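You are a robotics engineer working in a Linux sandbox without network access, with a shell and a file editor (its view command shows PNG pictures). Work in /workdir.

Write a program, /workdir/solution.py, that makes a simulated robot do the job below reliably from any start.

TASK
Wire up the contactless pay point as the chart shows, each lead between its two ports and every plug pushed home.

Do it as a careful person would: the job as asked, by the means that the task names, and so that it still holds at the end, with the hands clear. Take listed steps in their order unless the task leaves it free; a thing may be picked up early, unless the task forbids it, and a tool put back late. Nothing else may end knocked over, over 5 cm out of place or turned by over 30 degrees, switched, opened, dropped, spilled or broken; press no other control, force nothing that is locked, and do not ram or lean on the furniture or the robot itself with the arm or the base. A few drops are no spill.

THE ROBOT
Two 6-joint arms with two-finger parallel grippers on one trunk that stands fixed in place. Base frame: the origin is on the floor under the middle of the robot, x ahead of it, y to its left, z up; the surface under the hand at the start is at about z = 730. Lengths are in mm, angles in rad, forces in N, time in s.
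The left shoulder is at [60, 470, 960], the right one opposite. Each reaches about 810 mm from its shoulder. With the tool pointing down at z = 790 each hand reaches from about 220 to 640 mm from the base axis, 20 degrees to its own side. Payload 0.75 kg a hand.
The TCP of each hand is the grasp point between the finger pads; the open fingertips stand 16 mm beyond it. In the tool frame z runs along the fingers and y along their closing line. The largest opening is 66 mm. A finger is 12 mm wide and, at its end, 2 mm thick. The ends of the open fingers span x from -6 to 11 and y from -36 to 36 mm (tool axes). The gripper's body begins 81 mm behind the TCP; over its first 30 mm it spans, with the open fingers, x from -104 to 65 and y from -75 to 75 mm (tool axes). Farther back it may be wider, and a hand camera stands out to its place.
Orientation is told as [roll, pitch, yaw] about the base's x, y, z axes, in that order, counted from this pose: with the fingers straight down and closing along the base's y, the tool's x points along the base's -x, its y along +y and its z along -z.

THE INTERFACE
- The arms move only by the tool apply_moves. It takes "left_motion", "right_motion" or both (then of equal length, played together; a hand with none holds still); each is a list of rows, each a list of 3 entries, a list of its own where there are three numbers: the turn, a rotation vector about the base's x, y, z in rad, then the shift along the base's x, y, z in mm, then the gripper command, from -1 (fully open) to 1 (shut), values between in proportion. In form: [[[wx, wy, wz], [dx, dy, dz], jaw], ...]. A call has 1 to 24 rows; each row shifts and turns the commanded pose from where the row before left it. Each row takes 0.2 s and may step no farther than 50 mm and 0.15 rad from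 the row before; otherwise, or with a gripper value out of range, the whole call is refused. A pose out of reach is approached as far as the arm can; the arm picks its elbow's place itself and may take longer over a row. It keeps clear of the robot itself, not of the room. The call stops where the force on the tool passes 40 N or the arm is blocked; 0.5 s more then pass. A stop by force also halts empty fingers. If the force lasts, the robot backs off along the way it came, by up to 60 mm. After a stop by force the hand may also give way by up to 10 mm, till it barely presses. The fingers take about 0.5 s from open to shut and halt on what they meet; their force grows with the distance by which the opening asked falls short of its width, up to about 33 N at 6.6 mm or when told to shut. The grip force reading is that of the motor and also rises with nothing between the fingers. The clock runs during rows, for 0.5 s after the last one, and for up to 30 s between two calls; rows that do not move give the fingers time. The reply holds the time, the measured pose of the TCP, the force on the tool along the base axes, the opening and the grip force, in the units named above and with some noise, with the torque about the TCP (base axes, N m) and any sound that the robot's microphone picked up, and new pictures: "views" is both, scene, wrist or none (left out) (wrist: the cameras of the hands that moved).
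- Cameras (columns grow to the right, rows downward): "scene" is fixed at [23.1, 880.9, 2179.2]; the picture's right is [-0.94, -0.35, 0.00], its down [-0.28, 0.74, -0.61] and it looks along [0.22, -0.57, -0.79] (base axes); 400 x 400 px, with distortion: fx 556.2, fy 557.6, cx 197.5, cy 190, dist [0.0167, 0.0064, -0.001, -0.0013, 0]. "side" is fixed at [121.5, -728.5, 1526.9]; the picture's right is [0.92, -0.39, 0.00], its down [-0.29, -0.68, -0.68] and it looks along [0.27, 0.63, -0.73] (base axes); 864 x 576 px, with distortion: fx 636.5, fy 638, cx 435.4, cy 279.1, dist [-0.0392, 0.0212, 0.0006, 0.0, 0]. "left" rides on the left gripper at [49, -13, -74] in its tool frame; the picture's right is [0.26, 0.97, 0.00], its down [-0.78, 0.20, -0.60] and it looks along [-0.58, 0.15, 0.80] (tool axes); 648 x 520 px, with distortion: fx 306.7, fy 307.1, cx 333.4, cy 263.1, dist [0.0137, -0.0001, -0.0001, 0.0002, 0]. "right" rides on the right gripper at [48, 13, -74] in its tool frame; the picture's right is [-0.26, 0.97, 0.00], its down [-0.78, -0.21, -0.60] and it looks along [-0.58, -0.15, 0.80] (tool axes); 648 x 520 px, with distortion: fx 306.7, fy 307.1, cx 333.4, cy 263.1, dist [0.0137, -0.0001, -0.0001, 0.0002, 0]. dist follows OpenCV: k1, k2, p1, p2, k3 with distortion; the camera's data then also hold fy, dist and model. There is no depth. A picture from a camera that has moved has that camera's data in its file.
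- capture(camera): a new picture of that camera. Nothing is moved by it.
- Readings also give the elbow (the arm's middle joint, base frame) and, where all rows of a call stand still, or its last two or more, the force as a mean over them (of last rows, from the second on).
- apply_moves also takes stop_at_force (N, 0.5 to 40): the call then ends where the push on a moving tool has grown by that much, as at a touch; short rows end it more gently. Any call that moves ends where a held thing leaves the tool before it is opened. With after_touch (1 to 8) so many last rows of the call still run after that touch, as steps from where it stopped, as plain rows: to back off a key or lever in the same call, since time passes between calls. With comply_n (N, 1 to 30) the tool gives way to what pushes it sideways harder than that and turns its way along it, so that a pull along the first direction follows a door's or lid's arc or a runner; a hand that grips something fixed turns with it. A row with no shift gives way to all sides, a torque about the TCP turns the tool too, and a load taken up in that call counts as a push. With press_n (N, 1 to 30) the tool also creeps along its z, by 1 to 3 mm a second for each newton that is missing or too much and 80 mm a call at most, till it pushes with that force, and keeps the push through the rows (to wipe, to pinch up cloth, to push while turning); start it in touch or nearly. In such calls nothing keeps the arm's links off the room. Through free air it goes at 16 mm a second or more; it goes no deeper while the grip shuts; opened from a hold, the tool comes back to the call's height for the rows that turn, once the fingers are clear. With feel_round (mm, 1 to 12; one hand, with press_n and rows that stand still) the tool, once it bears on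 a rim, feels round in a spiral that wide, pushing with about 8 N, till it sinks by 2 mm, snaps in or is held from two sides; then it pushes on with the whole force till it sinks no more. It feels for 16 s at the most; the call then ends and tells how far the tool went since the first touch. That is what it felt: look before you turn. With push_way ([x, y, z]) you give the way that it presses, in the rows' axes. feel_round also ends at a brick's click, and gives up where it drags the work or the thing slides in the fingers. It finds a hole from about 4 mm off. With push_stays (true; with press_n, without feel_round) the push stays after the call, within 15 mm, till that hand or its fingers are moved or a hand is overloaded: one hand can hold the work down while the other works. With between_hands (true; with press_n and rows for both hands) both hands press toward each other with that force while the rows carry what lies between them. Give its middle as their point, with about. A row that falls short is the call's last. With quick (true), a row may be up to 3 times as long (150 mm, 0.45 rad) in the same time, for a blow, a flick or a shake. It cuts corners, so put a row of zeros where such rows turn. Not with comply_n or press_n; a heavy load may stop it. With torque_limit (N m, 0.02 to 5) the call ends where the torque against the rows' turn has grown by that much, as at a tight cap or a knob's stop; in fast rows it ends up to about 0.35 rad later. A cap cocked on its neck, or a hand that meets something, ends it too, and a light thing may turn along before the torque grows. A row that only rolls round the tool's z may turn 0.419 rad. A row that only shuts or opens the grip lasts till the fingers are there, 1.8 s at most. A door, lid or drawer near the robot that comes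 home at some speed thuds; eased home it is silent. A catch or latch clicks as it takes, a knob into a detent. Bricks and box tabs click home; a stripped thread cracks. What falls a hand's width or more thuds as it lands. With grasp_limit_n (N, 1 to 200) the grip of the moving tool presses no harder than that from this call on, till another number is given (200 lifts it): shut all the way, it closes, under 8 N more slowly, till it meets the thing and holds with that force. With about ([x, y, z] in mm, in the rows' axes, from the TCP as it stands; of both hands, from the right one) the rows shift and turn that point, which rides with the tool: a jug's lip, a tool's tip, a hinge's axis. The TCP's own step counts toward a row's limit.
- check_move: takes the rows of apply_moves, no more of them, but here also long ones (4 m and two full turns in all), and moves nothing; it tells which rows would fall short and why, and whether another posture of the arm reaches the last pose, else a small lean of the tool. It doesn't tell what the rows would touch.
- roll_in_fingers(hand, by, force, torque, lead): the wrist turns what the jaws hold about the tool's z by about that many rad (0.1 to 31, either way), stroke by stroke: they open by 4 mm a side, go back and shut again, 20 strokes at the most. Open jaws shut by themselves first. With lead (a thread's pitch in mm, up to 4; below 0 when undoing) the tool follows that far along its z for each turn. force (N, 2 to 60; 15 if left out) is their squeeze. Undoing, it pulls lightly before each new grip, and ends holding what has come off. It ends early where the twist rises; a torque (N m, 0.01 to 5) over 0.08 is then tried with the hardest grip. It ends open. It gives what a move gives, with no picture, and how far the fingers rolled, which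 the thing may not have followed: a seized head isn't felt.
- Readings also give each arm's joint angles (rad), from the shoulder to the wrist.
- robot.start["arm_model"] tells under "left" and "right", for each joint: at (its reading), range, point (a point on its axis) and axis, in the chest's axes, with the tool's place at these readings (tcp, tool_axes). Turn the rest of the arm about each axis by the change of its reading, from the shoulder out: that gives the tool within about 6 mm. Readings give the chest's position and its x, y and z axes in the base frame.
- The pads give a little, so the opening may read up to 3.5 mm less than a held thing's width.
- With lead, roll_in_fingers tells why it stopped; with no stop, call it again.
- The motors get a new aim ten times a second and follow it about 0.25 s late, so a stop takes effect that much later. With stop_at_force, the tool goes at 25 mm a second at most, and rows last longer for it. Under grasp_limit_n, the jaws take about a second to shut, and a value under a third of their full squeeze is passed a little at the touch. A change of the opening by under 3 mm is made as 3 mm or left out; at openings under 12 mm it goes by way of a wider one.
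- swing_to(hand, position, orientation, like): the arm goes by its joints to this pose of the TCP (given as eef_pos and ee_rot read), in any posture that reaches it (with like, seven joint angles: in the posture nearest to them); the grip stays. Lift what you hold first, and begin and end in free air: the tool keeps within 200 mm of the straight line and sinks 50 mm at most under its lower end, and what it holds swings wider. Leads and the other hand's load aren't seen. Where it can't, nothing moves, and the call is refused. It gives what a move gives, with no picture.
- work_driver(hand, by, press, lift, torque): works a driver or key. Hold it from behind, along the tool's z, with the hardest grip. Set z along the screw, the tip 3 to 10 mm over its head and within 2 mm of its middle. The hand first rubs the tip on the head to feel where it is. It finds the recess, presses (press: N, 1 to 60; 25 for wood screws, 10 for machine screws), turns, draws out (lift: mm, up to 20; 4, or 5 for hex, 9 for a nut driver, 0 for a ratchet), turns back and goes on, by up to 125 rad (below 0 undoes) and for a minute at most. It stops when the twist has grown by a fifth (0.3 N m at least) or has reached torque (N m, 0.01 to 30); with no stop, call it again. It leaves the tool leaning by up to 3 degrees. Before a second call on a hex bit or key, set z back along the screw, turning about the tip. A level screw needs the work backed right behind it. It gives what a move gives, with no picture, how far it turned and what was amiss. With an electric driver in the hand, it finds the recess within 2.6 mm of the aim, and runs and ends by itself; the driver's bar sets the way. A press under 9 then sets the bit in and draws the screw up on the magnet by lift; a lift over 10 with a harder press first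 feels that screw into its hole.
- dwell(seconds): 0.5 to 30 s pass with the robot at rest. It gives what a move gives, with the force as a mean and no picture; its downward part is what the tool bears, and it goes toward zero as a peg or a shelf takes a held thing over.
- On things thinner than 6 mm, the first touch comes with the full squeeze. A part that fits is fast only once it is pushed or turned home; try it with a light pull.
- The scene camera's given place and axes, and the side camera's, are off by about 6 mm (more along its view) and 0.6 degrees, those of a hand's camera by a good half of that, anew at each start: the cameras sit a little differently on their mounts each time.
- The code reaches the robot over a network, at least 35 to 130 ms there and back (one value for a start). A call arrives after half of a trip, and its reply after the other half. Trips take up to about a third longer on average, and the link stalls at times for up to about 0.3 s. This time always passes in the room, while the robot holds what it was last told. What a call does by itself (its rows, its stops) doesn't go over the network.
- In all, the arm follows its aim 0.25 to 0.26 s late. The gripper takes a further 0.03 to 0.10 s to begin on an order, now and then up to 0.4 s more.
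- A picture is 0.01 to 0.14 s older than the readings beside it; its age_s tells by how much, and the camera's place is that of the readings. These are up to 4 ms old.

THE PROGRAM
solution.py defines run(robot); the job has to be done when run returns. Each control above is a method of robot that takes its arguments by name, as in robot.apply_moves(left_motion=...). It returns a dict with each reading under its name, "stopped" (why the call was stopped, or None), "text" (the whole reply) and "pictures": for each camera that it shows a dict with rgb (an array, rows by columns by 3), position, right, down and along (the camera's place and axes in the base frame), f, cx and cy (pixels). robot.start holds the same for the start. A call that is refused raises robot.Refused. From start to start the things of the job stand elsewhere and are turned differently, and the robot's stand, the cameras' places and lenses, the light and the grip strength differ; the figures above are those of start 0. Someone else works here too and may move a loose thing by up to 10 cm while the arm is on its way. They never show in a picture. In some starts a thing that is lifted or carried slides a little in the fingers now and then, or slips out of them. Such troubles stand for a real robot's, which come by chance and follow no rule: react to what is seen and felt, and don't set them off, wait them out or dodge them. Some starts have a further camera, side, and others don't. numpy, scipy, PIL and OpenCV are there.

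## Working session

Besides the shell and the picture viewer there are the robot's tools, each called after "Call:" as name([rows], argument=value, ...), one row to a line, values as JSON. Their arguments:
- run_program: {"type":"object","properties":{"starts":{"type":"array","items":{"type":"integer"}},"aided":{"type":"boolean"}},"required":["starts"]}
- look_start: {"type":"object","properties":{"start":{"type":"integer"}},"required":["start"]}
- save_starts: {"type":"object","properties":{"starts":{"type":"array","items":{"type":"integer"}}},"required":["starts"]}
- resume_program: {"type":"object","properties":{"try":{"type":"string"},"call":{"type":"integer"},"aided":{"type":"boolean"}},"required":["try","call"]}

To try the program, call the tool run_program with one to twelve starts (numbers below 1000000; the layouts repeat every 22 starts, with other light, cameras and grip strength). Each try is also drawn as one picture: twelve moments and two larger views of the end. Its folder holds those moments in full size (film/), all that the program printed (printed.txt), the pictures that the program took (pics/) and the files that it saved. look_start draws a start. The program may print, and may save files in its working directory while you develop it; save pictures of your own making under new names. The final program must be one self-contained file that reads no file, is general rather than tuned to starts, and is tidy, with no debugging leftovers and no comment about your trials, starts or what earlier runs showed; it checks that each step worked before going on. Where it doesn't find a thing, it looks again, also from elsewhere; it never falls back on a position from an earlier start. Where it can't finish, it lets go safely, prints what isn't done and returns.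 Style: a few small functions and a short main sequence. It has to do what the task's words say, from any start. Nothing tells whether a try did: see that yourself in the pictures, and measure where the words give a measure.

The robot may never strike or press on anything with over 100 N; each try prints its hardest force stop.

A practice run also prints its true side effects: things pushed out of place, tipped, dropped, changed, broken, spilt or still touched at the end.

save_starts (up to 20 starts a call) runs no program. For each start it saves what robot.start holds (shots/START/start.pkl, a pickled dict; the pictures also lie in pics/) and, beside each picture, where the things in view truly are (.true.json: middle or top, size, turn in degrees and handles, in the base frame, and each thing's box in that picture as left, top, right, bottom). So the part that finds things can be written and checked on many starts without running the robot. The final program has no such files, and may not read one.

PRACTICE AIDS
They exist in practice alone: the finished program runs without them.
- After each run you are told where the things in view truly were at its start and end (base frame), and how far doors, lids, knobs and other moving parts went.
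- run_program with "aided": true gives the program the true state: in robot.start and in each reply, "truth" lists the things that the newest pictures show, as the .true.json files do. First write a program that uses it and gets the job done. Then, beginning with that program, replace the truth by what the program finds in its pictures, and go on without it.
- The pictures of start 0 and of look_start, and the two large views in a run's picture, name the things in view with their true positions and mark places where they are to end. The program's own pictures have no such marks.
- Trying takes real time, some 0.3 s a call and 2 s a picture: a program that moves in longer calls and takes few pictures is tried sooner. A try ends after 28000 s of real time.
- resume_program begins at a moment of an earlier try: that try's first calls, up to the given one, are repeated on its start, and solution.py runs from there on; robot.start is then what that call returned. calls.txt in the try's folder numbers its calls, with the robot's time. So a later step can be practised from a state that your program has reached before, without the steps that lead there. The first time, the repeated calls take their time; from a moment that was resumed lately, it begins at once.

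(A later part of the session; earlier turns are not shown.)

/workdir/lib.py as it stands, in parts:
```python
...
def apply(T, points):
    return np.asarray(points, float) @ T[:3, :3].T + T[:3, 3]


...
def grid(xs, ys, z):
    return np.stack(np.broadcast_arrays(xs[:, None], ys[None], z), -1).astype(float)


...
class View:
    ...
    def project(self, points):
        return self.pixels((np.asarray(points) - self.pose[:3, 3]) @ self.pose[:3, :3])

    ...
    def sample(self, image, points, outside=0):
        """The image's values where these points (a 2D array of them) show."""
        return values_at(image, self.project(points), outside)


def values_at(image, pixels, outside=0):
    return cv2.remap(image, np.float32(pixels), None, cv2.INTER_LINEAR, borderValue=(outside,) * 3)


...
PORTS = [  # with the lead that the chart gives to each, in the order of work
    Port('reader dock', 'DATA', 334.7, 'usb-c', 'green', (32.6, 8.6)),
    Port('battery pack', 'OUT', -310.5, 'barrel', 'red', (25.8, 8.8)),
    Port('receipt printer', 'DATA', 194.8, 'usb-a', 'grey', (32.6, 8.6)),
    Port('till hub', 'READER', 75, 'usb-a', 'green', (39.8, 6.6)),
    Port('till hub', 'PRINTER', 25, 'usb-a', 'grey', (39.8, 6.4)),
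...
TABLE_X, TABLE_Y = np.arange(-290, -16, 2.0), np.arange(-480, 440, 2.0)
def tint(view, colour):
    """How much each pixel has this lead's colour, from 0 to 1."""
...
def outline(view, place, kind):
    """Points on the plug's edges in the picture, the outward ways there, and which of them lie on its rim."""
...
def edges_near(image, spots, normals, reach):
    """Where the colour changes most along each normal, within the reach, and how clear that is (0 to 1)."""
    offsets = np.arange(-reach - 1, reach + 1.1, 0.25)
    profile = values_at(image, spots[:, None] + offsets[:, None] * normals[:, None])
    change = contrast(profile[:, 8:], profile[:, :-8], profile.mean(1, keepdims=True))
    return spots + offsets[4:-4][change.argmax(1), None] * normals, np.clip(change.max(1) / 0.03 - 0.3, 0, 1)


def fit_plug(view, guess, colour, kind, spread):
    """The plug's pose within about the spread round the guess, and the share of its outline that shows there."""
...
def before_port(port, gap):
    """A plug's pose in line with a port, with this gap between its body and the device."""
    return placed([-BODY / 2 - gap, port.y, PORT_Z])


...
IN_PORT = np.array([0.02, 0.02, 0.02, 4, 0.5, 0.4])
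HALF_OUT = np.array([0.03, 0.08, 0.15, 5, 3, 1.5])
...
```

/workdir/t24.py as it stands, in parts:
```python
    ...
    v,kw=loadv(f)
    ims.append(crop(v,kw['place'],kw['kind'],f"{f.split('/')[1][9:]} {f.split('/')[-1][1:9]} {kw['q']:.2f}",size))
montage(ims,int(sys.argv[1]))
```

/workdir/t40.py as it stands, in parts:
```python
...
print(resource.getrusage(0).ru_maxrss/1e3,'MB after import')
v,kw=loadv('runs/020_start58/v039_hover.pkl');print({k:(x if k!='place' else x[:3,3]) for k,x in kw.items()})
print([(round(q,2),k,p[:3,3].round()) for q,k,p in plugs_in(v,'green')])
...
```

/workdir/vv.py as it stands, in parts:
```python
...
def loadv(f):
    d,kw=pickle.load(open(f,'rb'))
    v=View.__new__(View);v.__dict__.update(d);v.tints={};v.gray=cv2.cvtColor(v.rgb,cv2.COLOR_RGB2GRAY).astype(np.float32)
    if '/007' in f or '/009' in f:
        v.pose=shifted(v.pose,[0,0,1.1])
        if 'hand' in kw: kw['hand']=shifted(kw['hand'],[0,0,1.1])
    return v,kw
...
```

View /workdir/tmp/m1.png

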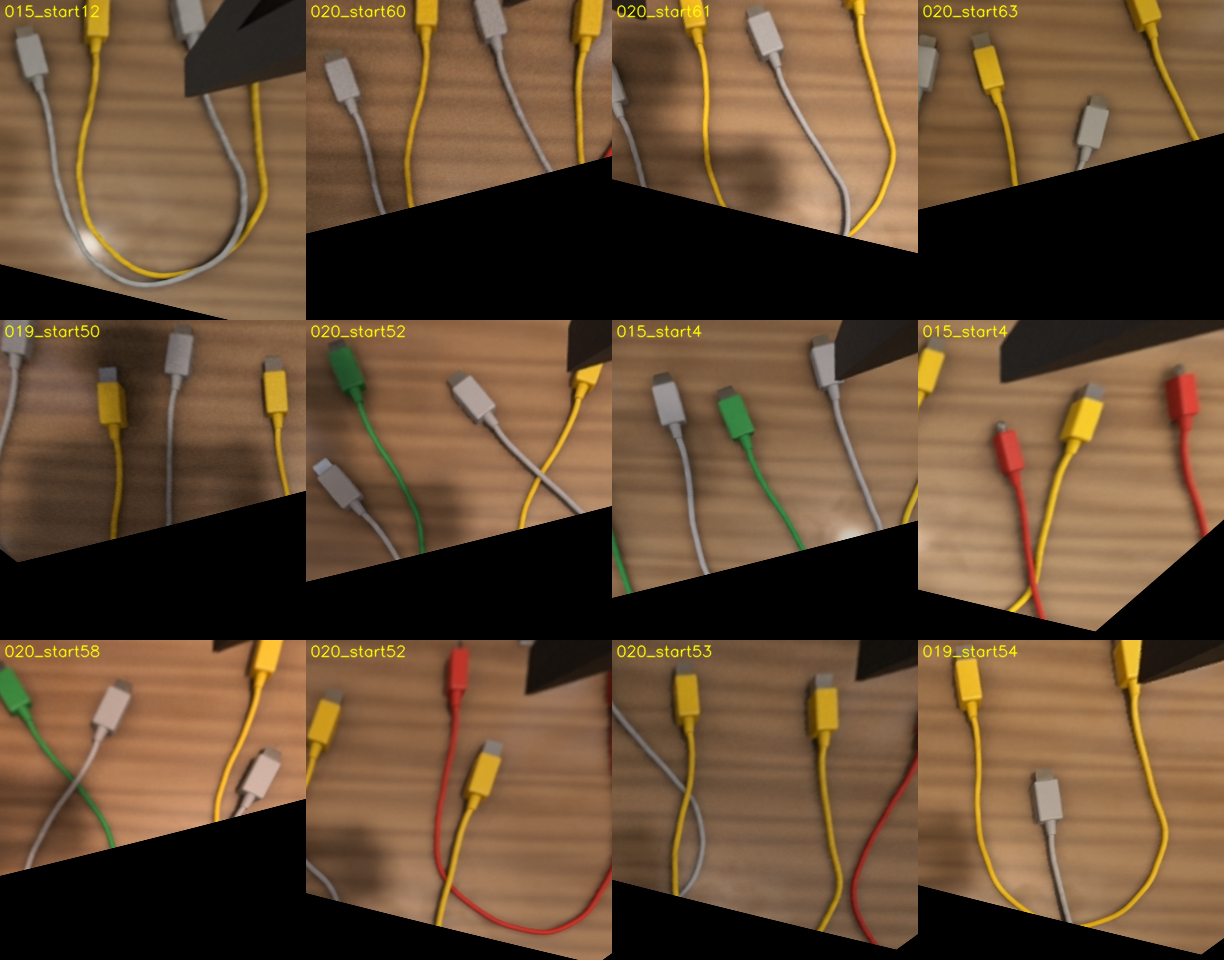

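```bash
cd /workdir; cat > t42.py <<'E'
from vv import *
def parts(v,place,colour,kind):
    scale,image=v.scale(place),cv2.GaussianBlur(np.float32(v.rgb),(0,0),.7)
    P,N,rim=outline(v,place,kind);px=v.project(apply(place,P));e,clear=edges_near(image,px,N,2)
    near=abs(((px-e)*N).sum(1))<1;near2=abs(((px-e)*N).sum(1))<1.6
    t=values_at(tint(v,colour),px-np.multiply.outer([max(scale,2),5*scale],N)).min(0);r=rim>0
    c=v.project(place[:3,3]).astype(int)
    table=v.sample(v.rgb,grid(TABLE_X[::3],TABLE_Y[::3],0)).reshape(-1,3);wood=np.median(np.r_[table[table.sum(1)>170],[[137,104,74]]],axis=0)
    return f'clear {clear[r].mean():.2f} near {near[r].mean():.2f} {near2[r].mean():.2f} tint {np.minimum(2.5*t,1)[r].mean():.2f} rgb {image[c[1],c[0]].round()} wood {wood}'
for f in sorted(glob.glob('runs/0[12][09]*/v*_[snw][eat]*.pkl')):
    v,kw=loadv(f)
    if 0.05<kw['q']<.5 and 'start58/v03' not in f: print(f[14:],kw['colour'],f"{kw['q']:.2f}",parts(v,kw['place'],kw['colour'],kw['kind']))
print('empty grey ports')
o=[]
for f in sorted(glob.glob('runs/020*/v0[0-3]*_seated.pkl')):
    v,kw=loadv(f)
    if kw['kind']=='usb-a' and kw['colour']=='green':
        o.append([round(fit_plug(v,before_port(PORTS[4],1),'grey','usb-a',s)[1],2) for s in (IN_PORT,HALF_OUT)])
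for f in sorted(glob.glob('runs/020*/v01[5-7]_hover.pkl')):
    v,kw=loadv(f)
    if kw['colour']=='grey': o.append(['p']+[round(fit_plug(v,before_port(PORTS[2],1),'grey','usb-a',s)[1],2) for s in (IN_PORT,HALF_OUT)])
print(str(o).replace('np.float64',''))
E
python t42.py | cut -c1-900
```

```text
3/v006_watch.pkl grey 0.32 clear 0.99 near 0.78 0.93 tint 0.61 rgb [66. 66. 67.] wood [123. 104.  80.]
3/v007_watch.pkl grey 0.07 clear 0.66 near 0.24 0.42 tint 0.34 rgb [46. 45. 44.] wood [106.  96.  75.]
3/v009_watch.pkl grey 0.25 clear 0.44 near 0.25 0.46 tint 0.63 rgb [105.  96.  89.] wood [106.  91.  71.]
3/v010_watch.pkl grey 0.21 clear 0.58 near 0.24 0.39 tint 0.43 rgb [104.  95.  87.] wood [112.  91.  76.]
3/v011_watch.pkl grey 0.19 clear 0.45 near 0.22 0.42 tint 0.75 rgb [115. 107.  99.] wood [113.  98.  75.]
7/v006_watch.pkl grey 0.46 clear 0.99 near 0.96 0.97 tint 0.68 rgb [46. 41. 35.] wood [107.  81.  51.]
7/v007_watch.pkl grey 0.18 clear 0.95 near 0.67 0.81 tint 0.39 rgb [34. 31. 26.] wood [104.  82.  52.]
7/v008_watch.pkl grey 0.50 clear 0.99 near 0.84 0.91 tint 0.61 rgb [29. 26. 22.] wood [99. 74. 47.]
7/v009_watch.pkl grey 0.44 clear 0.87 near 0.51 0.75 tint 0.51 rgb [30. 27. 22.] wood [100.5  76.5  48. ]
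7/v021_watch.pkl green 0.35 clear 1.00 near 0.27 0.41 tint 0.49 rgb [10. 36. 11.] wood [132. 103.  68.]
7/v042_watch.pkl red 0.48 clear 1.00 near 0.66 0.72 tint 0.92 rgb [106.  27.  19.] wood [131.  94.  61.]
7/v047_watch.pkl red 0.38 clear 1.00 near 0.56 0.68 tint 0.60 rgb [113.  26.  16.] wood [135.5  96.   62. ]
50/v018_watch.pkl grey 0.43 clear 0.98 near 0.73 0.87 tint 0.43 rgb [47. 43. 42.] wood [122.  90.  67.]
50/v019_watch.pkl grey 0.37 clear 0.98 near 0.82 0.90 tint 0.43 rgb [36. 33. 32.] wood [111.  82.  66.]
50/v020_watch.pkl grey 0.19 clear 0.99 near 0.79 0.89 tint 0.24 rgb [38. 34. 34.] wood [95. 77. 65.]
50/v026_watch.pkl grey 0.43 clear 0.98 near 0.85 0.93 tint 0.50 rgb [35. 33. 29.] wood [107.   79.   62.5]
50/v027_watch.pkl grey 0.33 clear 0.99 near 0.89 0.95 tint 0.37 rgb [38. 35. 34.] wood [98. 80. 67.]
57/v020_watch.pkl grey 0.40 clear 0.94 near 0.81 0.88 tint 0.48 rgb [51. 49. 45.] wood [109.  89.  73.]
58/v011_watch.pkl red 0.32 clear 1.00 near 0.35 0.84 tint 0.39 rgb [77. 20. 16.] wood [203. 141.  95.]
58/v012_watch.pkl red 0.29 clear 1.00 near 0.82 0.96 tint 0.32 rgb [79. 20. 12.] wood [193. 136.  93.]
58/v013_watch.pkl red 0.19 clear 1.00 near 0.74 0.94 tint 0.23 rgb [87. 21. 12.] wood [205.5 144.   98.5]
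58/v018_watch.pkl grey 0.47 clear 0.99 near 0.59 0.73 tint 0.49 rgb [61. 49. 41.] wood [155. 105.  70.]
58/v019_watch.pkl grey 0.32 clear 0.99 near 0.68 0.78 tint 0.41 rgb [56. 47. 41.] wood [136.  92.  64.]
58/v020_watch.pkl grey 0.30 clear 0.98 near 0.67 0.70 tint 0.41 rgb [53. 44. 40.] wood [126.   84.5  60. ]
58/v029_near.pkl green 0.41 clear 0.76 near 0.50 0.66 tint 0.71 rgb [ 66. 130.  60.] wood [156. 107.  71.]
61/v013_watch.pkl red 0.49 clear 1.00 near 0.96 0.99 tint 0.57 rgb [71. 15.  9.] wood [150. 111.  79.]
61/v020_watch.pkl grey 0.47 clear 0.95 near 0.69 0.86 tint 0.62 rgb [64. 58. 53.] wood [105.  81.  64.]
62/v012_near.pkl red 0.10 clear 0.58 near 0.56 0.71 tint 0.10 rgb [59. 45. 30.] wood [145. 115.  82.]
62/v021_near.pkl red 0.17 clear 1.00 near 0.87 0.97 tint 0.20 rgb [51. 12.  7.] wood [119.  94.  71.]
62/v023_near.pkl red 0.28 clear 1.00 near 0.86 0.93 tint 0.37 rgb [56. 14.  8.] wood [125.   96.5  73. ]
62/v026_watch.pkl red 0.20 clear 1.00 near 0.77 0.88 tint 0.28 rgb [52. 15. 10.] wood [150. 116.  83.]
62/v027_watch.pkl red 0.19 clear 1.00 near 0.77 0.93 tint 0.20 rgb [46. 12.  7.] wood [136. 105.  76.]
62/v029_watch.pkl red 0.19 clear 1.00 near 0.59 0.81 tint 0.26 rgb [48. 13.  8.] wood [139. 108.  80.]
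62/v031_watch.pkl red 0.20 clear 1.00 near 0.49 0.75 tint 0.30 rgb [49. 15.  9.] wood [145.  112.5  83. ]
62/v032_seated.pkl red 0.46 clear 1.00 near 0.77 1.00 tint 0.64 rgb [81. 21. 15.] wood [146. 113.  82.]
62/v036_watch.pkl grey 0.27 clear 0.99 near 0.61 0.77 tint 0.21 rgb [56. 51. 45.] wood [158. 122.  90.]
62/v037_watch.pkl grey 0.34 clear 0.99 near 0.81 0.89 tint 0.38 rgb [53. 48. 44.] wood [128. 105.  81.]
62/v038_watch.pkl grey 0.39 clear 0.98 near 0.81 0.91 tint 0.41 rgb [48. 45. 41.] wood [116.5  95.   74. ]
62/v051_near.pkl green 0.06 clear 0.56 near 0.35 0.46 tint 0.09 rgb [76. 59. 42.] wood [120.5  96.   67.5]
62/v063_watch.pkl grey 0.37 clear 1.00 near 0.41 0.67 tint 0.41 rgb [61. 57. 50.] wood [155. 120.  83.]
62/v064_watch.pkl grey 0.47 clear 0.98 near 0.73 0.89 tint 0.46 rgb [60. 55. 49.] wood [140. 107.  78.]
62/v084_watch.pkl red 0.44 clear 1.00 near 0.32 0.51 tint 0.61 rgb [53. 16. 10.] wood [136. 103.  71.]
62/v085_watch.pkl red 0.29 clear 1.00 near 0.78 0.84 tint 0.48 rgb [52. 17. 11.] wood [126.   95.5  67. ]
62/v086_watch.pkl red 0.35 clear 1.00 near 0.87 0.90 tint 0.50 rgb [51. 15. 10.] wood [120.5  91.   65. ]
62/v089_seated.pkl red 0.40 clear 1.00 near 0.65 0.83 tint 0.58 rgb [80. 22. 17.] wood [150. 116.  83.]
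62/v090_seated.pkl red 0.37 clear 1.00 near 0.74 0.96 tint 0.63 rgb [74. 21. 15.] wood [143. 112.  80.]
62/v100_watch.pkl green 0.49 clear 1.00 near 0.66 0.79 tint 0.63 rgb [18. 39. 17.] wood [129. 104.  76.]
62/v112_seated.pkl red 0.49 clear 1.00 near 0.67 0.93 tint 0.65 rgb [75. 21. 16.] wood [147. 115.  82.]
empty grey ports
[[np.float32(0.12), np.float32(0.08)], [np.float32(0.15), np.float32(0.23)], [np.float32(0.18), np.float32(0.23)], [np.float32(0.02), np.float32(0.03)], [np.float32(0.01), np.float32(0.11)], [np.float32(0.02), np.float32(0.12)], [np.float32(0.04), np.float32(0.07)], [np.float32(0.03), np.float32(0.11)], ['p', np.float32(0.02), np.float32(0.13)], ['p', np.float32(0.24), np.float32(0.26)], ['p', np.float32(0.1), np.float32(0.61)], ['p', np.float32(0.01), np.float32(0.24)], ['p', np.float32(0.18), np.float32(0.23)], ['p', np.float32(0.13), np.float32(0.25)], ['p', np.float32(0.04), np.float32(0.14)], ['p', np.float32(0.0), np.float32(0.0)]]
```

```bash
cd /workdir && ls && ls src && wc -l src/* dev.py && cat build.sh && cat src/a_head.py src/b_geom.py
```

```text
__pycache__
ba0.py
bak
build.sh
dev.py
devlib.py
e1.py
e2.py
e3.py
ed.py
exp.py
exp2.py
kin.py
lib.py
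mont.py
pics
runs
shots
solution.py
src
start0
summ.py
t1.py
t10.py
t11.py
t12.py
t13.py
t14.py
t15.py
t16.py
t17.py
t18.py
t19.py
t2.py
t20.py
t21.py
t22.py
t23.py
t24.py
t25.py
t26.py
t27.py
t28.py
t29.py
t3.py
t30.py
t31.py
t32.py
t33.py
t34.py
t35.py
t36.py
t37.py
t38.py
t39.py
t4.py
t40.py
t41.py
t42.py
t5.py
t6.py
t7.py
t8.py
t9.py
tmp
util.py
vis.py
vv.py
a_head.py
b_geom.py
c_marks.py
d_arm.py
e_survey.py
f_plugs.py
g_handle.py
h_insert.py
   13 src/a_head.py
  102 src/b_geom.py
  180 src/c_marks.py
  230 src/d_arm.py
   70 src/e_survey.py
  146 src/f_plugs.py
  182 src/g_handle.py
  214 src/h_insert.py
   55 dev.py
 1192 total
#!/bin/bash
# dev build: src + hooks; final build: hooks stripped
cd /workdir
cat src/*.py dev.py > lib.py
if [ "$1" = final ]; then cat src/*.py | grep -vE '^\s*(dbg|keep|tell|note|finale)\(' > solution.py; else cp lib.py solution.py; fi
python -c "import ast;ast.parse(open('solution.py').read());import lib" && wc -l solution.py
"""Wire up the contactless pay point: four leads, eight plugs.

Lengths are in mm, angles in rad.  Places are told in the frame of the row of devices: its
origin is on the table under the middle of the hub's front, x into the devices, y left, z up.
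"""
from collections import namedtuple

import cv2
import numpy as np
from PIL import Image, ImageDraw, ImageFont
from scipy.optimize import least_squares
from scipy.spatial.transform import Rotation


# ---------------------------------------------------------------- geometry

def pose(turn=(0, 0, 0), shift=(0, 0, 0)):
    """4 x 4 pose (or a stack of them) from a rotation vector and a shift."""
    turn = np.asarray(turn, float)
    T = np.zeros(turn.shape[:-1] + (4, 4))
    T[..., :3, :3] = Rotation.from_rotvec(turn.reshape(-1, 3)).as_matrix().reshape(turn.shape + (3,))
    T[..., :3, 3] = shift
    T[..., 3, 3] = 1
    return T


def placed(position, roll=0.0, pitch=0.0, yaw=0.0):
    return pose(Rotation.from_euler('xyz', [roll, pitch, yaw]).as_rotvec(), position)


def hinge(axis, point, angle):
    T = pose(axis * np.asarray(angle)[..., None])
    T[..., :3, 3] = point - (T[..., :3, :3] @ point[..., None])[..., 0]
    return T


def apply(T, points):
    return np.asarray(points, float) @ T[:3, :3].T + T[:3, 3]


def between(A, B):
    """Turn and shift, along the fixed axes, that lead from pose A to pose B."""
    return np.r_[Rotation.from_matrix(B[:3, :3] @ A[:3, :3].T).as_rotvec(), B[:3, 3] - A[:3, 3]]


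def apart(A, B):
    """Distance between two poses; a turn counts as at the end of a 50 mm lever."""
    return norm(between(A, B) * [50, 50, 50, 1, 1, 1])


def moved(T, step):
    out = pose(step[:3]) @ T
    out[:3, 3] = T[:3, 3] + step[3:]
    return out


def shifted(T, shift):
    return pose(shift=shift) @ T


def grid(xs, ys, z):
    return np.stack(np.broadcast_arrays(xs[:, None], ys[None], z), -1).astype(float)


def climb(worth, spread, tries, stages):
    """Random search, ever narrower, for the step of most worth within about the spread."""
    steps, random = np.zeros((1, 6)), np.random.default_rng(0)
    for scatter, slop in stages:
        more = steps[random.integers(len(steps), size=tries)] + random.normal(size=(tries, 6)) * spread * scatter
        steps = np.r_[steps, more]
        values = worth(steps, slop)
        steps = steps[np.argsort(-values)[:max(tries // 100, 5)]]
    return steps[0], values.max()


inv, norm = np.linalg.inv, np.linalg.norm
DOWN = pose([0, np.pi, 0])


class View:
    """A picture, with the pose of its camera."""

    def __init__(self, picture):
        self.rgb = picture['rgb']
        self.gray = cv2.cvtColor(self.rgb, cv2.COLOR_RGB2GRAY).astype(np.float32)
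        self.f = np.array([picture['f'], picture.get('fy', picture['f'])])
        self.c = np.array([picture['cx'], picture['cy']])
        self.k = picture.get('dist', [0, 0])
        axes = np.array([picture['right'], picture['down'], picture['along']]).T
        self.read = pose(Rotation.from_matrix(axes).as_rotvec(), picture['position'])
        self.pose, self.tints = self.read, {}

    def swell(self, n):
        r = np.minimum((n * n).sum(-1, keepdims=True), 4)
        return 1 + self.k[0] * r + self.k[1] * r * r

    def pixels(self, local):
        n = local[..., :2] / np.maximum(local[..., 2:], 1e-3)
        return n * self.swell(n) * self.f + self.c

    def project(self, points):
        return self.pixels((np.asarray(points) - self.pose[:3, 3]) @ self.pose[:3, :3])

    def scale(self, place):
        """Pixels to the mm at this pose."""
        return self.f[0] / max((place - self.pose)[:3, 3] @ self.pose[:3, 2], 20)

    def sample(self, image, points, outside=0):
        """The image's values where these points (a 2D array of them) show."""
        return values_at(image, self.project(points), outside)


def values_at(image, pixels, outside=0):
    return cv2.remap(image, np.float32(pixels), None, cv2.INTER_LINEAR, borderValue=(outside,) * 3)
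```

```bash
cd /workdir && cat src/c_marks.py src/d_arm.py
```

```text
# ---------------------------------------------------------------- the devices' lettering and ports as landmarks

# device: place along the row, width, depth, height
DEVICES = {'reader dock': (334.7, 100, 128, 60.4), 'receipt printer': (194.8, 120, 160, 105.3),
           'till hub': (0, 208, 120, 66.3), 'router': (-185.2, 108, 98, 62.3),
           'battery pack': (-310.5, 84, 138, 66.3)}
Port = namedtuple('Port', 'device label y kind colour label_size')
PORTS = [  # with the lead that the chart gives to each, in the order of work
    Port('reader dock', 'DATA', 334.7, 'usb-c', 'green', (32.6, 8.6)),
    Port('battery pack', 'OUT', -310.5, 'barrel', 'red', (25.8, 8.8)),
    Port('receipt printer', 'DATA', 194.8, 'usb-a', 'grey', (32.6, 8.6)),
    Port('till hub', 'READER', 75, 'usb-a', 'green', (39.8, 6.6)),
    Port('till hub', 'PRINTER', 25, 'usb-a', 'grey', (39.8, 6.4)),
    Port('router', 'LAN', -185.2, 'rj45', 'yellow', (24.8, 8.6)),
    Port('till hub', 'NETWORK', -25, 'rj45', 'yellow', (39.8, 5.5)),
    Port('till hub', 'POWER', -75, 'barrel', 'red', (39.8, 7.4))]
TITLES = {'receipt printer': (94, 13), 'till hub': (55, 14), 'router': (47, 14), 'battery pack': (66, 11)}
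MOUTHS = {'usb-c': (9.3, 3.7), 'usb-a': (12.9, 5.4), 'rj45': (12.9, 9.4), 'barrel': (6.4, 6.4)}
PORT_Z, LABEL_Z, TOP_LABEL_X, TITLE_X = 36.1, 52.8, 11.05, 27.1
DOTS = 6  # per mm, in the drawings
LETTER_WIDTH = {' ': 40, 'I': 40, 'L': 87, 'T': 87, 'E': 95, 'P': 95, 'Y': 95, 'O': 111, 'W': 135}


def far_end(port):
    """The port at the other end of this port's lead."""
    return next(other for other in PORTS if other.colour == port.colour and other != port)


def lettering(text, width, height):
    """Bold capitals that fill a box."""
    font, cells = ImageFont.load_default(100), []
    for before, letter in zip(' ' + text, text):
        cell = np.zeros((100, LETTER_WIDTH.get(letter, 103)), np.float32)
        if letter != ' ':
            glyph = Image.new('L', (160, 160))
            ImageDraw.Draw(glyph).text((20, 10), letter, 255, font, stroke_width=3)
            side = 1 if letter in 'AWTY' else 8
            cell[:, side:-side] = cv2.resize(np.float32(glyph.crop(glyph.getbbox())) / 255,
                                             (cell.shape[1] - 2 * side, 100))
        if before + letter in ('AT', 'TA'):
            cells[-1][:, -10:] += cell[:, :10]
            cell = cell[:, 10:]
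        cells.append(cell)
    ink = np.hstack(cells)
    used = np.flatnonzero(ink.any(0))
    return cv2.resize(ink[:, used[0]:used[-1] + 1], (round(width * DOTS), round(height * DOTS)),
                      interpolation=cv2.INTER_AREA)


def mouth(kind, device):
    """A port's dark mouth, in a rim that shows on a dark device."""
    w, h = MOUTHS[kind]
    y, x = np.mgrid[:round((h + 6) * DOTS), :round((w + 6) * DOTS)] / DOTS
    x, y = abs(x - x.mean()), abs(y - y.mean())
    out = np.hypot(x, y) - w / 2 if kind == 'barrel' else np.maximum(x - w / 2, y - h / 2)
    hole, rim = (np.clip((edge - out) * DOTS + 0.5, 0, 1) for edge in (0.1, 0.75))
    shine, depth = {'till hub': (0, 1), 'receipt printer': (0.8, 0.7), 'router': (1, 0.3)}.get(device, (1, 0.03))
    return np.float32(shine * (rim - hole) - depth * hole)


class Mark:
    """A drawing that lies on a device's front or top."""

    def __init__(self, centre, on_top, ink):
        self.centre, self.ink = np.array(centre, float), ink
        down = np.array([-1, 0, 0] if on_top else [0, 0, -1])
        self.normal = np.cross(down, [0, -1, 0])
        half = np.array(ink.shape[::-1]) / DOTS / 2
        self.corners = self.centre + np.array([[-1, -1], [1, -1], [1, 1], [-1, 1]]) * half @ [[0, -1, 0], down]

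    def drawn(self, corners, size, blur):
        """The drawing as it shows between these corners of a small picture."""
        h, w = self.ink.shape
        warp = cv2.getPerspectiveTransform(np.float32([[0, 0], [w, 0], [w, h], [0, h]]) - 0.5,
                                           np.float32((corners + 0.5) * 3 - 0.5))
        fine = cv2.warpPerspective(cv2.GaussianBlur(self.ink, (0, 0), max(0.3, w / size[0] / 8)), warp,
                                   tuple(size * 3), borderMode=cv2.BORDER_REPLICATE)
        return cv2.GaussianBlur(cv2.resize(fine, tuple(size), interpolation=cv2.INTER_AREA), (0, 0), blur)

    def likeness(self, view, reach, blur):
        """Map of how well it fits round where the view expects it, and the pixel of the map's origin."""
        ray = view.pose[:3, 3] - self.centre
        if -ray @ view.pose[:3, 2] < 30 or ray @ self.normal < 0.22 * norm(ray):
            return None
        corners = view.project(self.corners)
        low = np.floor(corners.min(0)).astype(int)
        size = np.ceil(corners.max(0)).astype(int) - low + 1
        a, b = np.maximum(low - reach, 0), np.minimum(low + size + reach, view.gray.shape[::-1])
        if size.min() < 6 or size.max() > 250 or (b - a < size + 2).any():
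            return None
        mask = cv2.fillConvexPoly(np.zeros(size[::-1], np.float32), np.int32(np.round(corners - low)), 1)
        drawing = self.drawn(corners - low, size, blur)
        return correlation(view.gray[a[1]:b[1], a[0]:b[0]], drawing, mask), view.project(self.centre) + a - low


def word_marks(text, device, centre, on_top, width, height):
    ink = np.pad(lettering(text, width, height), 9) * (-1 if device == 'till hub' else 1)
    if width < 24:
        return [Mark(centre, on_top, ink)]
    part = ink.shape[1] // 2 + 9
    aside = np.array([0, (ink.shape[1] - part) / 2 / DOTS, 0])
    return [Mark(centre + aside, on_top, ink[:, :part]), Mark(centre - aside, on_top, ink[:, -part:])]


def landmarks():
    marks = []
    for device, label, y, kind, _, (w, h) in PORTS:
        top = DEVICES[device][3]
        scale = 0.98 if device == 'till hub' else 0.92
        marks.append(Mark([-0.4, y, PORT_Z], False, mouth(kind, device)))
        marks += word_marks(label, device, [0, y, LABEL_Z], False, w, h)
        marks += word_marks(label, device, [TOP_LABEL_X, y, top], True, w * scale, h)
    for device, size in TITLES.items():
        marks += word_marks(device.upper(), device, [TITLE_X, DEVICES[device][0], DEVICES[device][3]], True, *size)
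    return marks


def correlation(image, drawing, mask):
    n, image = mask.sum(), image - image.mean()
    drawing = (drawing - (drawing * mask).sum() / n) * mask
    both, total, power = (cv2.matchTemplate(a, b, cv2.TM_CCORR)
                          for a, b in ((image, drawing), (image, mask), (image * image, mask)))
    return both / np.sqrt((np.maximum(power - total ** 2 / n, 0) + 4 * n) * (drawing ** 2).sum() + 1e-9)


def summit(score, origin):
    """Place, to a fraction of a pixel, and height of a map's highest point."""
    y, x = np.unravel_index(score.argmax(), score.shape)
    if not (0 < x < score.shape[1] - 1 and 0 < y < score.shape[0] - 1):
        return origin, 0
    s = score[y - 1:y + 2, x - 1:x + 2].astype(float)
    cross = (s[2, 2] + s[0, 0] - s[0, 2] - s[2, 0]) / 4
    bend = np.array([[s[1, 2] + s[1, 0] - 2 * s[1, 1], cross], [cross, s[2, 1] + s[0, 1] - 2 * s[1, 1]]])
    if np.linalg.det(bend) <= 0:
        return origin, 0
    step = np.linalg.solve(bend, [(s[1, 2] - s[1, 0]) / 2, (s[2, 1] - s[0, 1]) / 2])
    return origin + [x, y] - np.clip(step, -1, 1), s[1, 1]


MARKS = landmarks()


def search_pose(view, spread):
    """Move the view's pose, within about the spread, to where most marks fit. Gives their vote."""
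    distance = max(norm(view.pose[[0, 2], 3] - [0, 45]), 60)
    reach = int(min(2.5 * view.f[0] * np.hypot(spread[0], max(spread[3:]) / distance), 130))
    maps = [(mark.centre, *fit) for mark in MARKS if (fit := mark.likeness(view, reach, 1.3))]

    def votes(steps, slop):
        axes = pose(steps[:, :3])[:, :3, :3] @ view.pose[:3, :3]
        total = -0.04 * ((steps / spread) ** 2).sum(1)
        for centre, score, origin in maps:
            local = ((centre - view.pose[:3, 3] - steps[:, None, 3:]) @ axes)[:, 0]
            at = np.round(view.pixels(local) - origin).astype(int)
            inside = (at >= 0).all(1) & (at < score.shape[::-1]).all(1)
            worth = cv2.dilate(2.4 * np.clip(score - 0.35, 0, 1) ** 2, np.ones((slop, slop)))
            total[inside] += worth[at[inside, 1], at[inside, 0]]
        return total

    step, vote = climb(votes, spread, 6000, ((1, 9), (0.35, 7), (0.15, 5), (0.06, 3), (0.03, 1)))
    view.pose = moved(view.pose, step)
    return vote


def fit_pose(view, prior, spread):
    """Fit the view's pose to the marks that show near their places; keep those that agree with it."""
    for reach in (7, 4, 3):
        seen = [(mark.centre, *summit(*fit)) for mark in MARKS if (fit := mark.likeness(view, reach, 0.9))]
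        view.points = np.array([s[0] for s in seen if s[2] > 0.65]).reshape(-1, 3)
        view.spots = np.array([s[1] for s in seen if s[2] > 0.65]).reshape(-1, 2)

        def misfit(step):
            view.pose = moved(prior, step)
            return np.r_[(view.project(view.points) - view.spots).ravel() / 0.3, step / spread]

        misfit(least_squares(misfit, between(prior, view.pose), loss='soft_l1', x_scale=spread).x)
    good = norm(view.project(view.points) - view.spots, axis=1) < 1.5
    view.points, view.spots = view.points[good], view.spots[good]


# ---------------------------------------------------------------- the arms

JOINTS = [0, 1, 3, 4, 5, 6]
PLAY = np.array([3, 11, 5.5, 3, 3, 2]) / 1000  # about how far friction makes each joint trail its aim
STIFFNESS = np.array([70, 270, 295, 58, 110, 15]) * 1000.0  # of the joints, N mm / rad
MOST_TORQUE = 7500  # N mm at the first joint: with more it trails so far that the robot takes it for blocked
# Outline of an open finger in the hand's frame: the tool's axes, from the middle of the fingers' ends.
FINGER = np.array([[-2.5, 116.5, -54.5], [6, 33, 0], [-6, 33, 0], [-0.9, 30, -60], [-60, 116, -80]])
TOOL_TO_HAND = pose(shift=[3.5, 0, 16])
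ERROR_SPREAD = np.repeat([0.006, 3.5, 0.025, 0.008], [3, 3, 6, 6])  # camera's turn and shift, joints' offset and sag
ROW_SPREAD = np.array([1e-3, 1e-3, 0.02, 100, 100, 2])


class Arm:
    """One arm's chain of joints, with what the pictures have told about its errors."""

    def __init__(self, side, start):
        model = start['arm_model'][side]
        chest = pose(shift=start['chest position'])
        self.side, self.sign = side, 1 if side == 'left' else -1
        self.axis = np.array(model['axis'])[JOINTS]
        self.axis /= norm(self.axis, axis=1, keepdims=True)
        self.point = apply(chest, model['point'])[JOINTS]
        self.at, self.limits = np.array(model['at'])[JOINTS], np.array(model['range'])[JOINTS].T
        self.tool = chest @ pose(Rotation.from_matrix(np.array(model['tool_axes']).T).as_rotvec(), model['tcp'])
        self.error, self.slack, self.play, self.jaw = np.zeros(18), np.zeros(6), PLAY, -1.0
        self.q, self.mount_shift, self.views = self.at, None, []
        self.update(start)
        self.aim = self.q
        self.camera = inv(self.read) @ View(start['pictures'][side]).read
        self.to_hand = inv(self.camera) @ TOOL_TO_HAND

    def chain(self, q):
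        """The tool's pose as it reads at these joint angles, the joints' axes and points on them."""
        T, axes, points = np.eye(4), [], []
        for axis, point, turn in zip(self.axis, self.point, hinge(self.axis, self.point, q - self.at)):
            axes.append(T[:3, :3] @ axis)
            points.append(apply(T, point))
            T = T @ turn
        return T @ self.tool, np.array(axes), np.array(points)

    @staticmethod
    def true_camera(error, read, axes, points):
        """The camera's true pose in the base frame from its read pose; takes stacks too."""
        lever = np.cross(axes, read[..., None, :3, 3] - points)[..., 2] / 500
        turns = hinge(axes, points, error[6:12] + error[12:] * lever)
        T = read @ pose(error[:3], error[3:6])
        for j in reversed(range(6)):
            T = turns[..., j, :, :] @ T
        return T

    def hand(self, q):
        """The hand's true pose in the base frame, and the joints' axes and points."""
        tool, axes, points = self.chain(q)
        return self.true_camera(self.error, tool @ self.camera, axes, points) @ self.to_hand, axes, points

    def solve(self, chain, goal, q):
        """Joint angles near q that bring the chain's end to the goal, and by how much it falls short."""
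        weight = np.repeat([200, 1], 3)
        for _ in range(40):
            T, axes, points = chain(q)
            gap = between(T, goal) * weight
            if norm(gap) < 0.02:
                break
            J = np.c_[200 * axes, np.cross(axes, T[:3, 3] - points)].T
            q = np.clip(q + np.clip(np.linalg.solve(J.T @ J + 25 * np.eye(6), J.T @ gap), -0.3, 0.3), *self.limits)
        return q, norm(gap)

    def update(self, reply):
        self.read = placed(reply[self.side + '_eef_pos'], *reply[self.side + '_ee_rot']) @ DOWN
        self.q = self.solve(self.chain, self.read, np.array(reply[self.side + '_joint angles'])[JOINTS])[0]
        self.opening = reply[self.side + '_opening']
        self.force = np.array(reply.get(self.side + '_mean force', reply[self.side + '_ft_force']))

    def find_fingers(self):
        """Learn from the open fingertips, which stand still in the pictures, how the camera sits on the hand."""
        view = View.__new__(View)
        view.__dict__.update(self.views[-1].__dict__, pose=inv(TOOL_TO_HAND) @ self.camera)
        gray = np.max([v.gray for v in self.views], axis=0)
        spots = []
        for side in (1, -1):
            outline = view.project(FINGER * [1, side, 1])
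            x, y = np.round(outline[1]).astype(int)
            fine = cv2.fillPoly(np.ones((244, 244), np.float32),
                                [np.int32(np.round((outline - [x, y] + 30.5) * 64 - 8))], 0, shift=4)
            drawing = cv2.GaussianBlur(cv2.resize(fine, (61, 61), interpolation=cv2.INTER_AREA), (0, 0), 1)
            window = gray[y - 75:y + 76, x - 75:x + 76]
            dark, bright = np.percentile(window, [8, 80])
            window = np.clip(window, dark + 10, 10 + (dark + bright) / 2).astype(np.float32)
            spot, fit = summit(cv2.matchTemplate(window, drawing, cv2.TM_CCOEFF_NORMED), outline[1] - 45)
            if fit < 0.93:
                return False
            spots.append(spot)
        tips = FINGER[1] * [[1, 1, 1], [1, -1, 1]]
        shift = least_squares(lambda s: (view.project(tips - s) - spots).ravel(), np.zeros(3)).x
        self.to_hand = inv(shifted(view.pose, shift))
        self.mount_shift = shift @ view.pose[:3, :3]
        return True


class Rig:
    """The robot, moved and seen in the frame of the row of devices."""

    def __init__(self, robot):
        self.robot, self.reply, self.snaps, self.overviews = robot, robot.start, 0, []
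        self.arms = [Arm(side, robot.start) for side in ('left', 'right')]
        self.row = np.array([0, 0, 0, 520, 0, 730.0])  # turn and shift of the row in the base frame

    def to_row(self, row=None):
        row = self.row if row is None else row
        return inv(pose(row[:3], row[3:]))

    def where(self, arm):
        return self.to_row() @ arm.hand(arm.q)[0]

    def joints(self, arm, goal, q=None):
        return arm.solve(arm.hand, inv(self.to_row()) @ goal, arm.q if q is None else q)

    def command(self, arm, aim, speed=35, rest=2):
        """Lead the arm's command straight to these joint angles. False if the robot stopped on the way."""
        step = between(arm.chain(arm.aim)[0], arm.chain(aim)[0])
        n = int(np.ceil(max(norm(step[:3]) / 0.11, norm(step[3:]) / speed, 1)))
        rows = [[list(step[:3] / n), list(step[3:] / n), arm.jaw]] * n + [[[0, 0, 0], [0, 0, 0], arm.jaw]] * rest
        for i in range(0, len(rows), 24):
            self.reply = self.robot.apply_moves(**{arm.side + '_motion': rows[i:i + 24]})
            self.snaps += any(line.startswith('heard') and 'snap' in line for line in self.reply['text'].splitlines())
            for each in self.arms:
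                each.update(self.reply)
            if self.reply['stopped']:
                arm.aim, arm.slack = arm.q, np.zeros(6)
                return False
        arm.aim = aim
        return True

    def move(self, arm, goal, speed=35):
        """One straight move of the hand, with the aim set ahead by the joints' friction."""
        before = arm.q
        turn = self.joints(arm, goal)[0] - before
        ahead = np.where(abs(turn) > 0.0012, np.sign(turn) * arm.play, arm.slack)
        turned_back = ahead * arm.slack < 0
        step = turn + ahead - arm.slack
        if not self.command(arm, arm.aim + step, speed):
            return False
        if abs(turn).max() < 0.06:
            short = (before + turn - arm.q) * np.sign(turn)
            arm.play = np.clip(arm.play + 0.2 * turned_back * short, 0.3 * PLAY, 2 * PLAY)
        arm.slack = np.clip(arm.slack + step - (arm.q - before), -arm.play, arm.play)
        return True

    def nudge(self, arm, shift):
        """A small step on along the way that the hand has been going, its friction already taken up."""
        return self.command(arm, arm.aim + self.joints(arm, shifted(self.where(arm), shift))[0] - arm.q)

    def settle(self, arm, goal, within):
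        """Move until the hand is within so many mm of its place, or rests on something."""
        for _ in range(7):
            if apart(self.where(arm), goal) < within or not self.move(arm, goal) or arm.force[2] > 8:
                break

    def press(self, arm, lag, goal, point, force):
        """Push toward the devices at this point of the hand: each joint's aim leads by its lag and its give.

        What the soft first joint cannot bear is pushed along the arm instead; the port takes the sideways part.
        """
        q = self.joints(arm, goal)[0]
        T, axes, points = arm.hand(q)
        ahead, aside = self.to_row()[:2, :3] @ np.cross(axes, apply(T, point) - points).T
        surplus = force * ahead[0] - np.clip(force * ahead[0], -MOST_TORQUE, MOST_TORQUE)
        return self.command(arm, q + lag + (force * ahead - surplus / aside[0] * aside) / STIFFNESS)

    def set_jaws(self, arm, opening):
        arm.jaw = float(1 - opening / 33)
        self.command(arm, arm.aim)

    def picture(self, arm):
        self.reply = self.robot.capture(camera=arm.side)
        if arm.side + '_eef_pos' in self.reply:
            arm.update(self.reply)
        view = View(self.reply['pictures'][arm.side])
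        view.joints, view.to_hand = arm.chain(arm.q)[1:], arm.to_hand
        view.pose = self.to_row() @ arm.true_camera(arm.error, view.read, *view.joints)
        return view

    def look(self, arm, spread=None):
        """A picture whose pose is fitted to the marks in it; the arm's errors are learnt anew."""
        view = self.picture(arm)
        prior = view.pose
        if spread is not None:
            search_pose(view, spread)
        fit_pose(view, prior, np.repeat([0.01, 2], 3) if spread is None else spread)
        arm.views.append(view)
        self.calibrate()
        return view

    def calibrate(self):
        """Fit the row's place and both arms' errors to the marks in the first and the latest pictures."""
        data = []
        for arm in self.arms:
            views = [v for v in arm.views[:8] + arm.views[8:][-25:] if len(v.points) > 1]
            data.append(views and (
                views[0], np.repeat(range(len(views)), [len(v.points) for v in views]),
                np.concatenate([v.points for v in views]), np.concatenate([v.spots for v in views]),
                np.array([v.read for v in views]), *np.array([v.joints for v in views]).swapaxes(0, 1)))

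        def misfit(x):
            out = [(x[:6] - [0, 0, 0, 520, 0, 730]) / ROW_SPREAD]
            for arm, error, seen in zip(self.arms, x[6:].reshape(2, -1), data):
                out.append(error / ERROR_SPREAD)
                if arm.mount_shift is not None:
                    out.append((error[3:6] - arm.mount_shift) / 1.0)
                if seen:
                    lens, which, points, spots, *posture = seen
                    T = (self.to_row(x[:6]) @ arm.true_camera(error, *posture))[which]
                    local = ((points - T[:, :3, 3])[:, None] @ T[:, :3, :3])[:, 0]
                    out.append((lens.pixels(local) - spots).ravel() / 0.4)
            return np.concatenate(out)

        x = least_squares(misfit, np.r_[self.row, self.arms[0].error, self.arms[1].error], loss='soft_l1',
                          x_scale=np.r_[ROW_SPREAD, ERROR_SPREAD, ERROR_SPREAD], max_nfev=15, ftol=1e-4).x
        self.row, self.arms[0].error, self.arms[1].error = x[:6], x[6:24], x[24:]
        for arm in self.arms:
            for view in arm.views[-25:]:
                view.pose = self.to_row() @ arm.true_camera(arm.error, view.read, *view.joints)


def hand_pose(position, pitch, yaw=0.0):
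    """The hand with its fingers' ends at a place, leaning forward by the pitch."""
    return placed(position, 0, -pitch, yaw) @ DOWN
```

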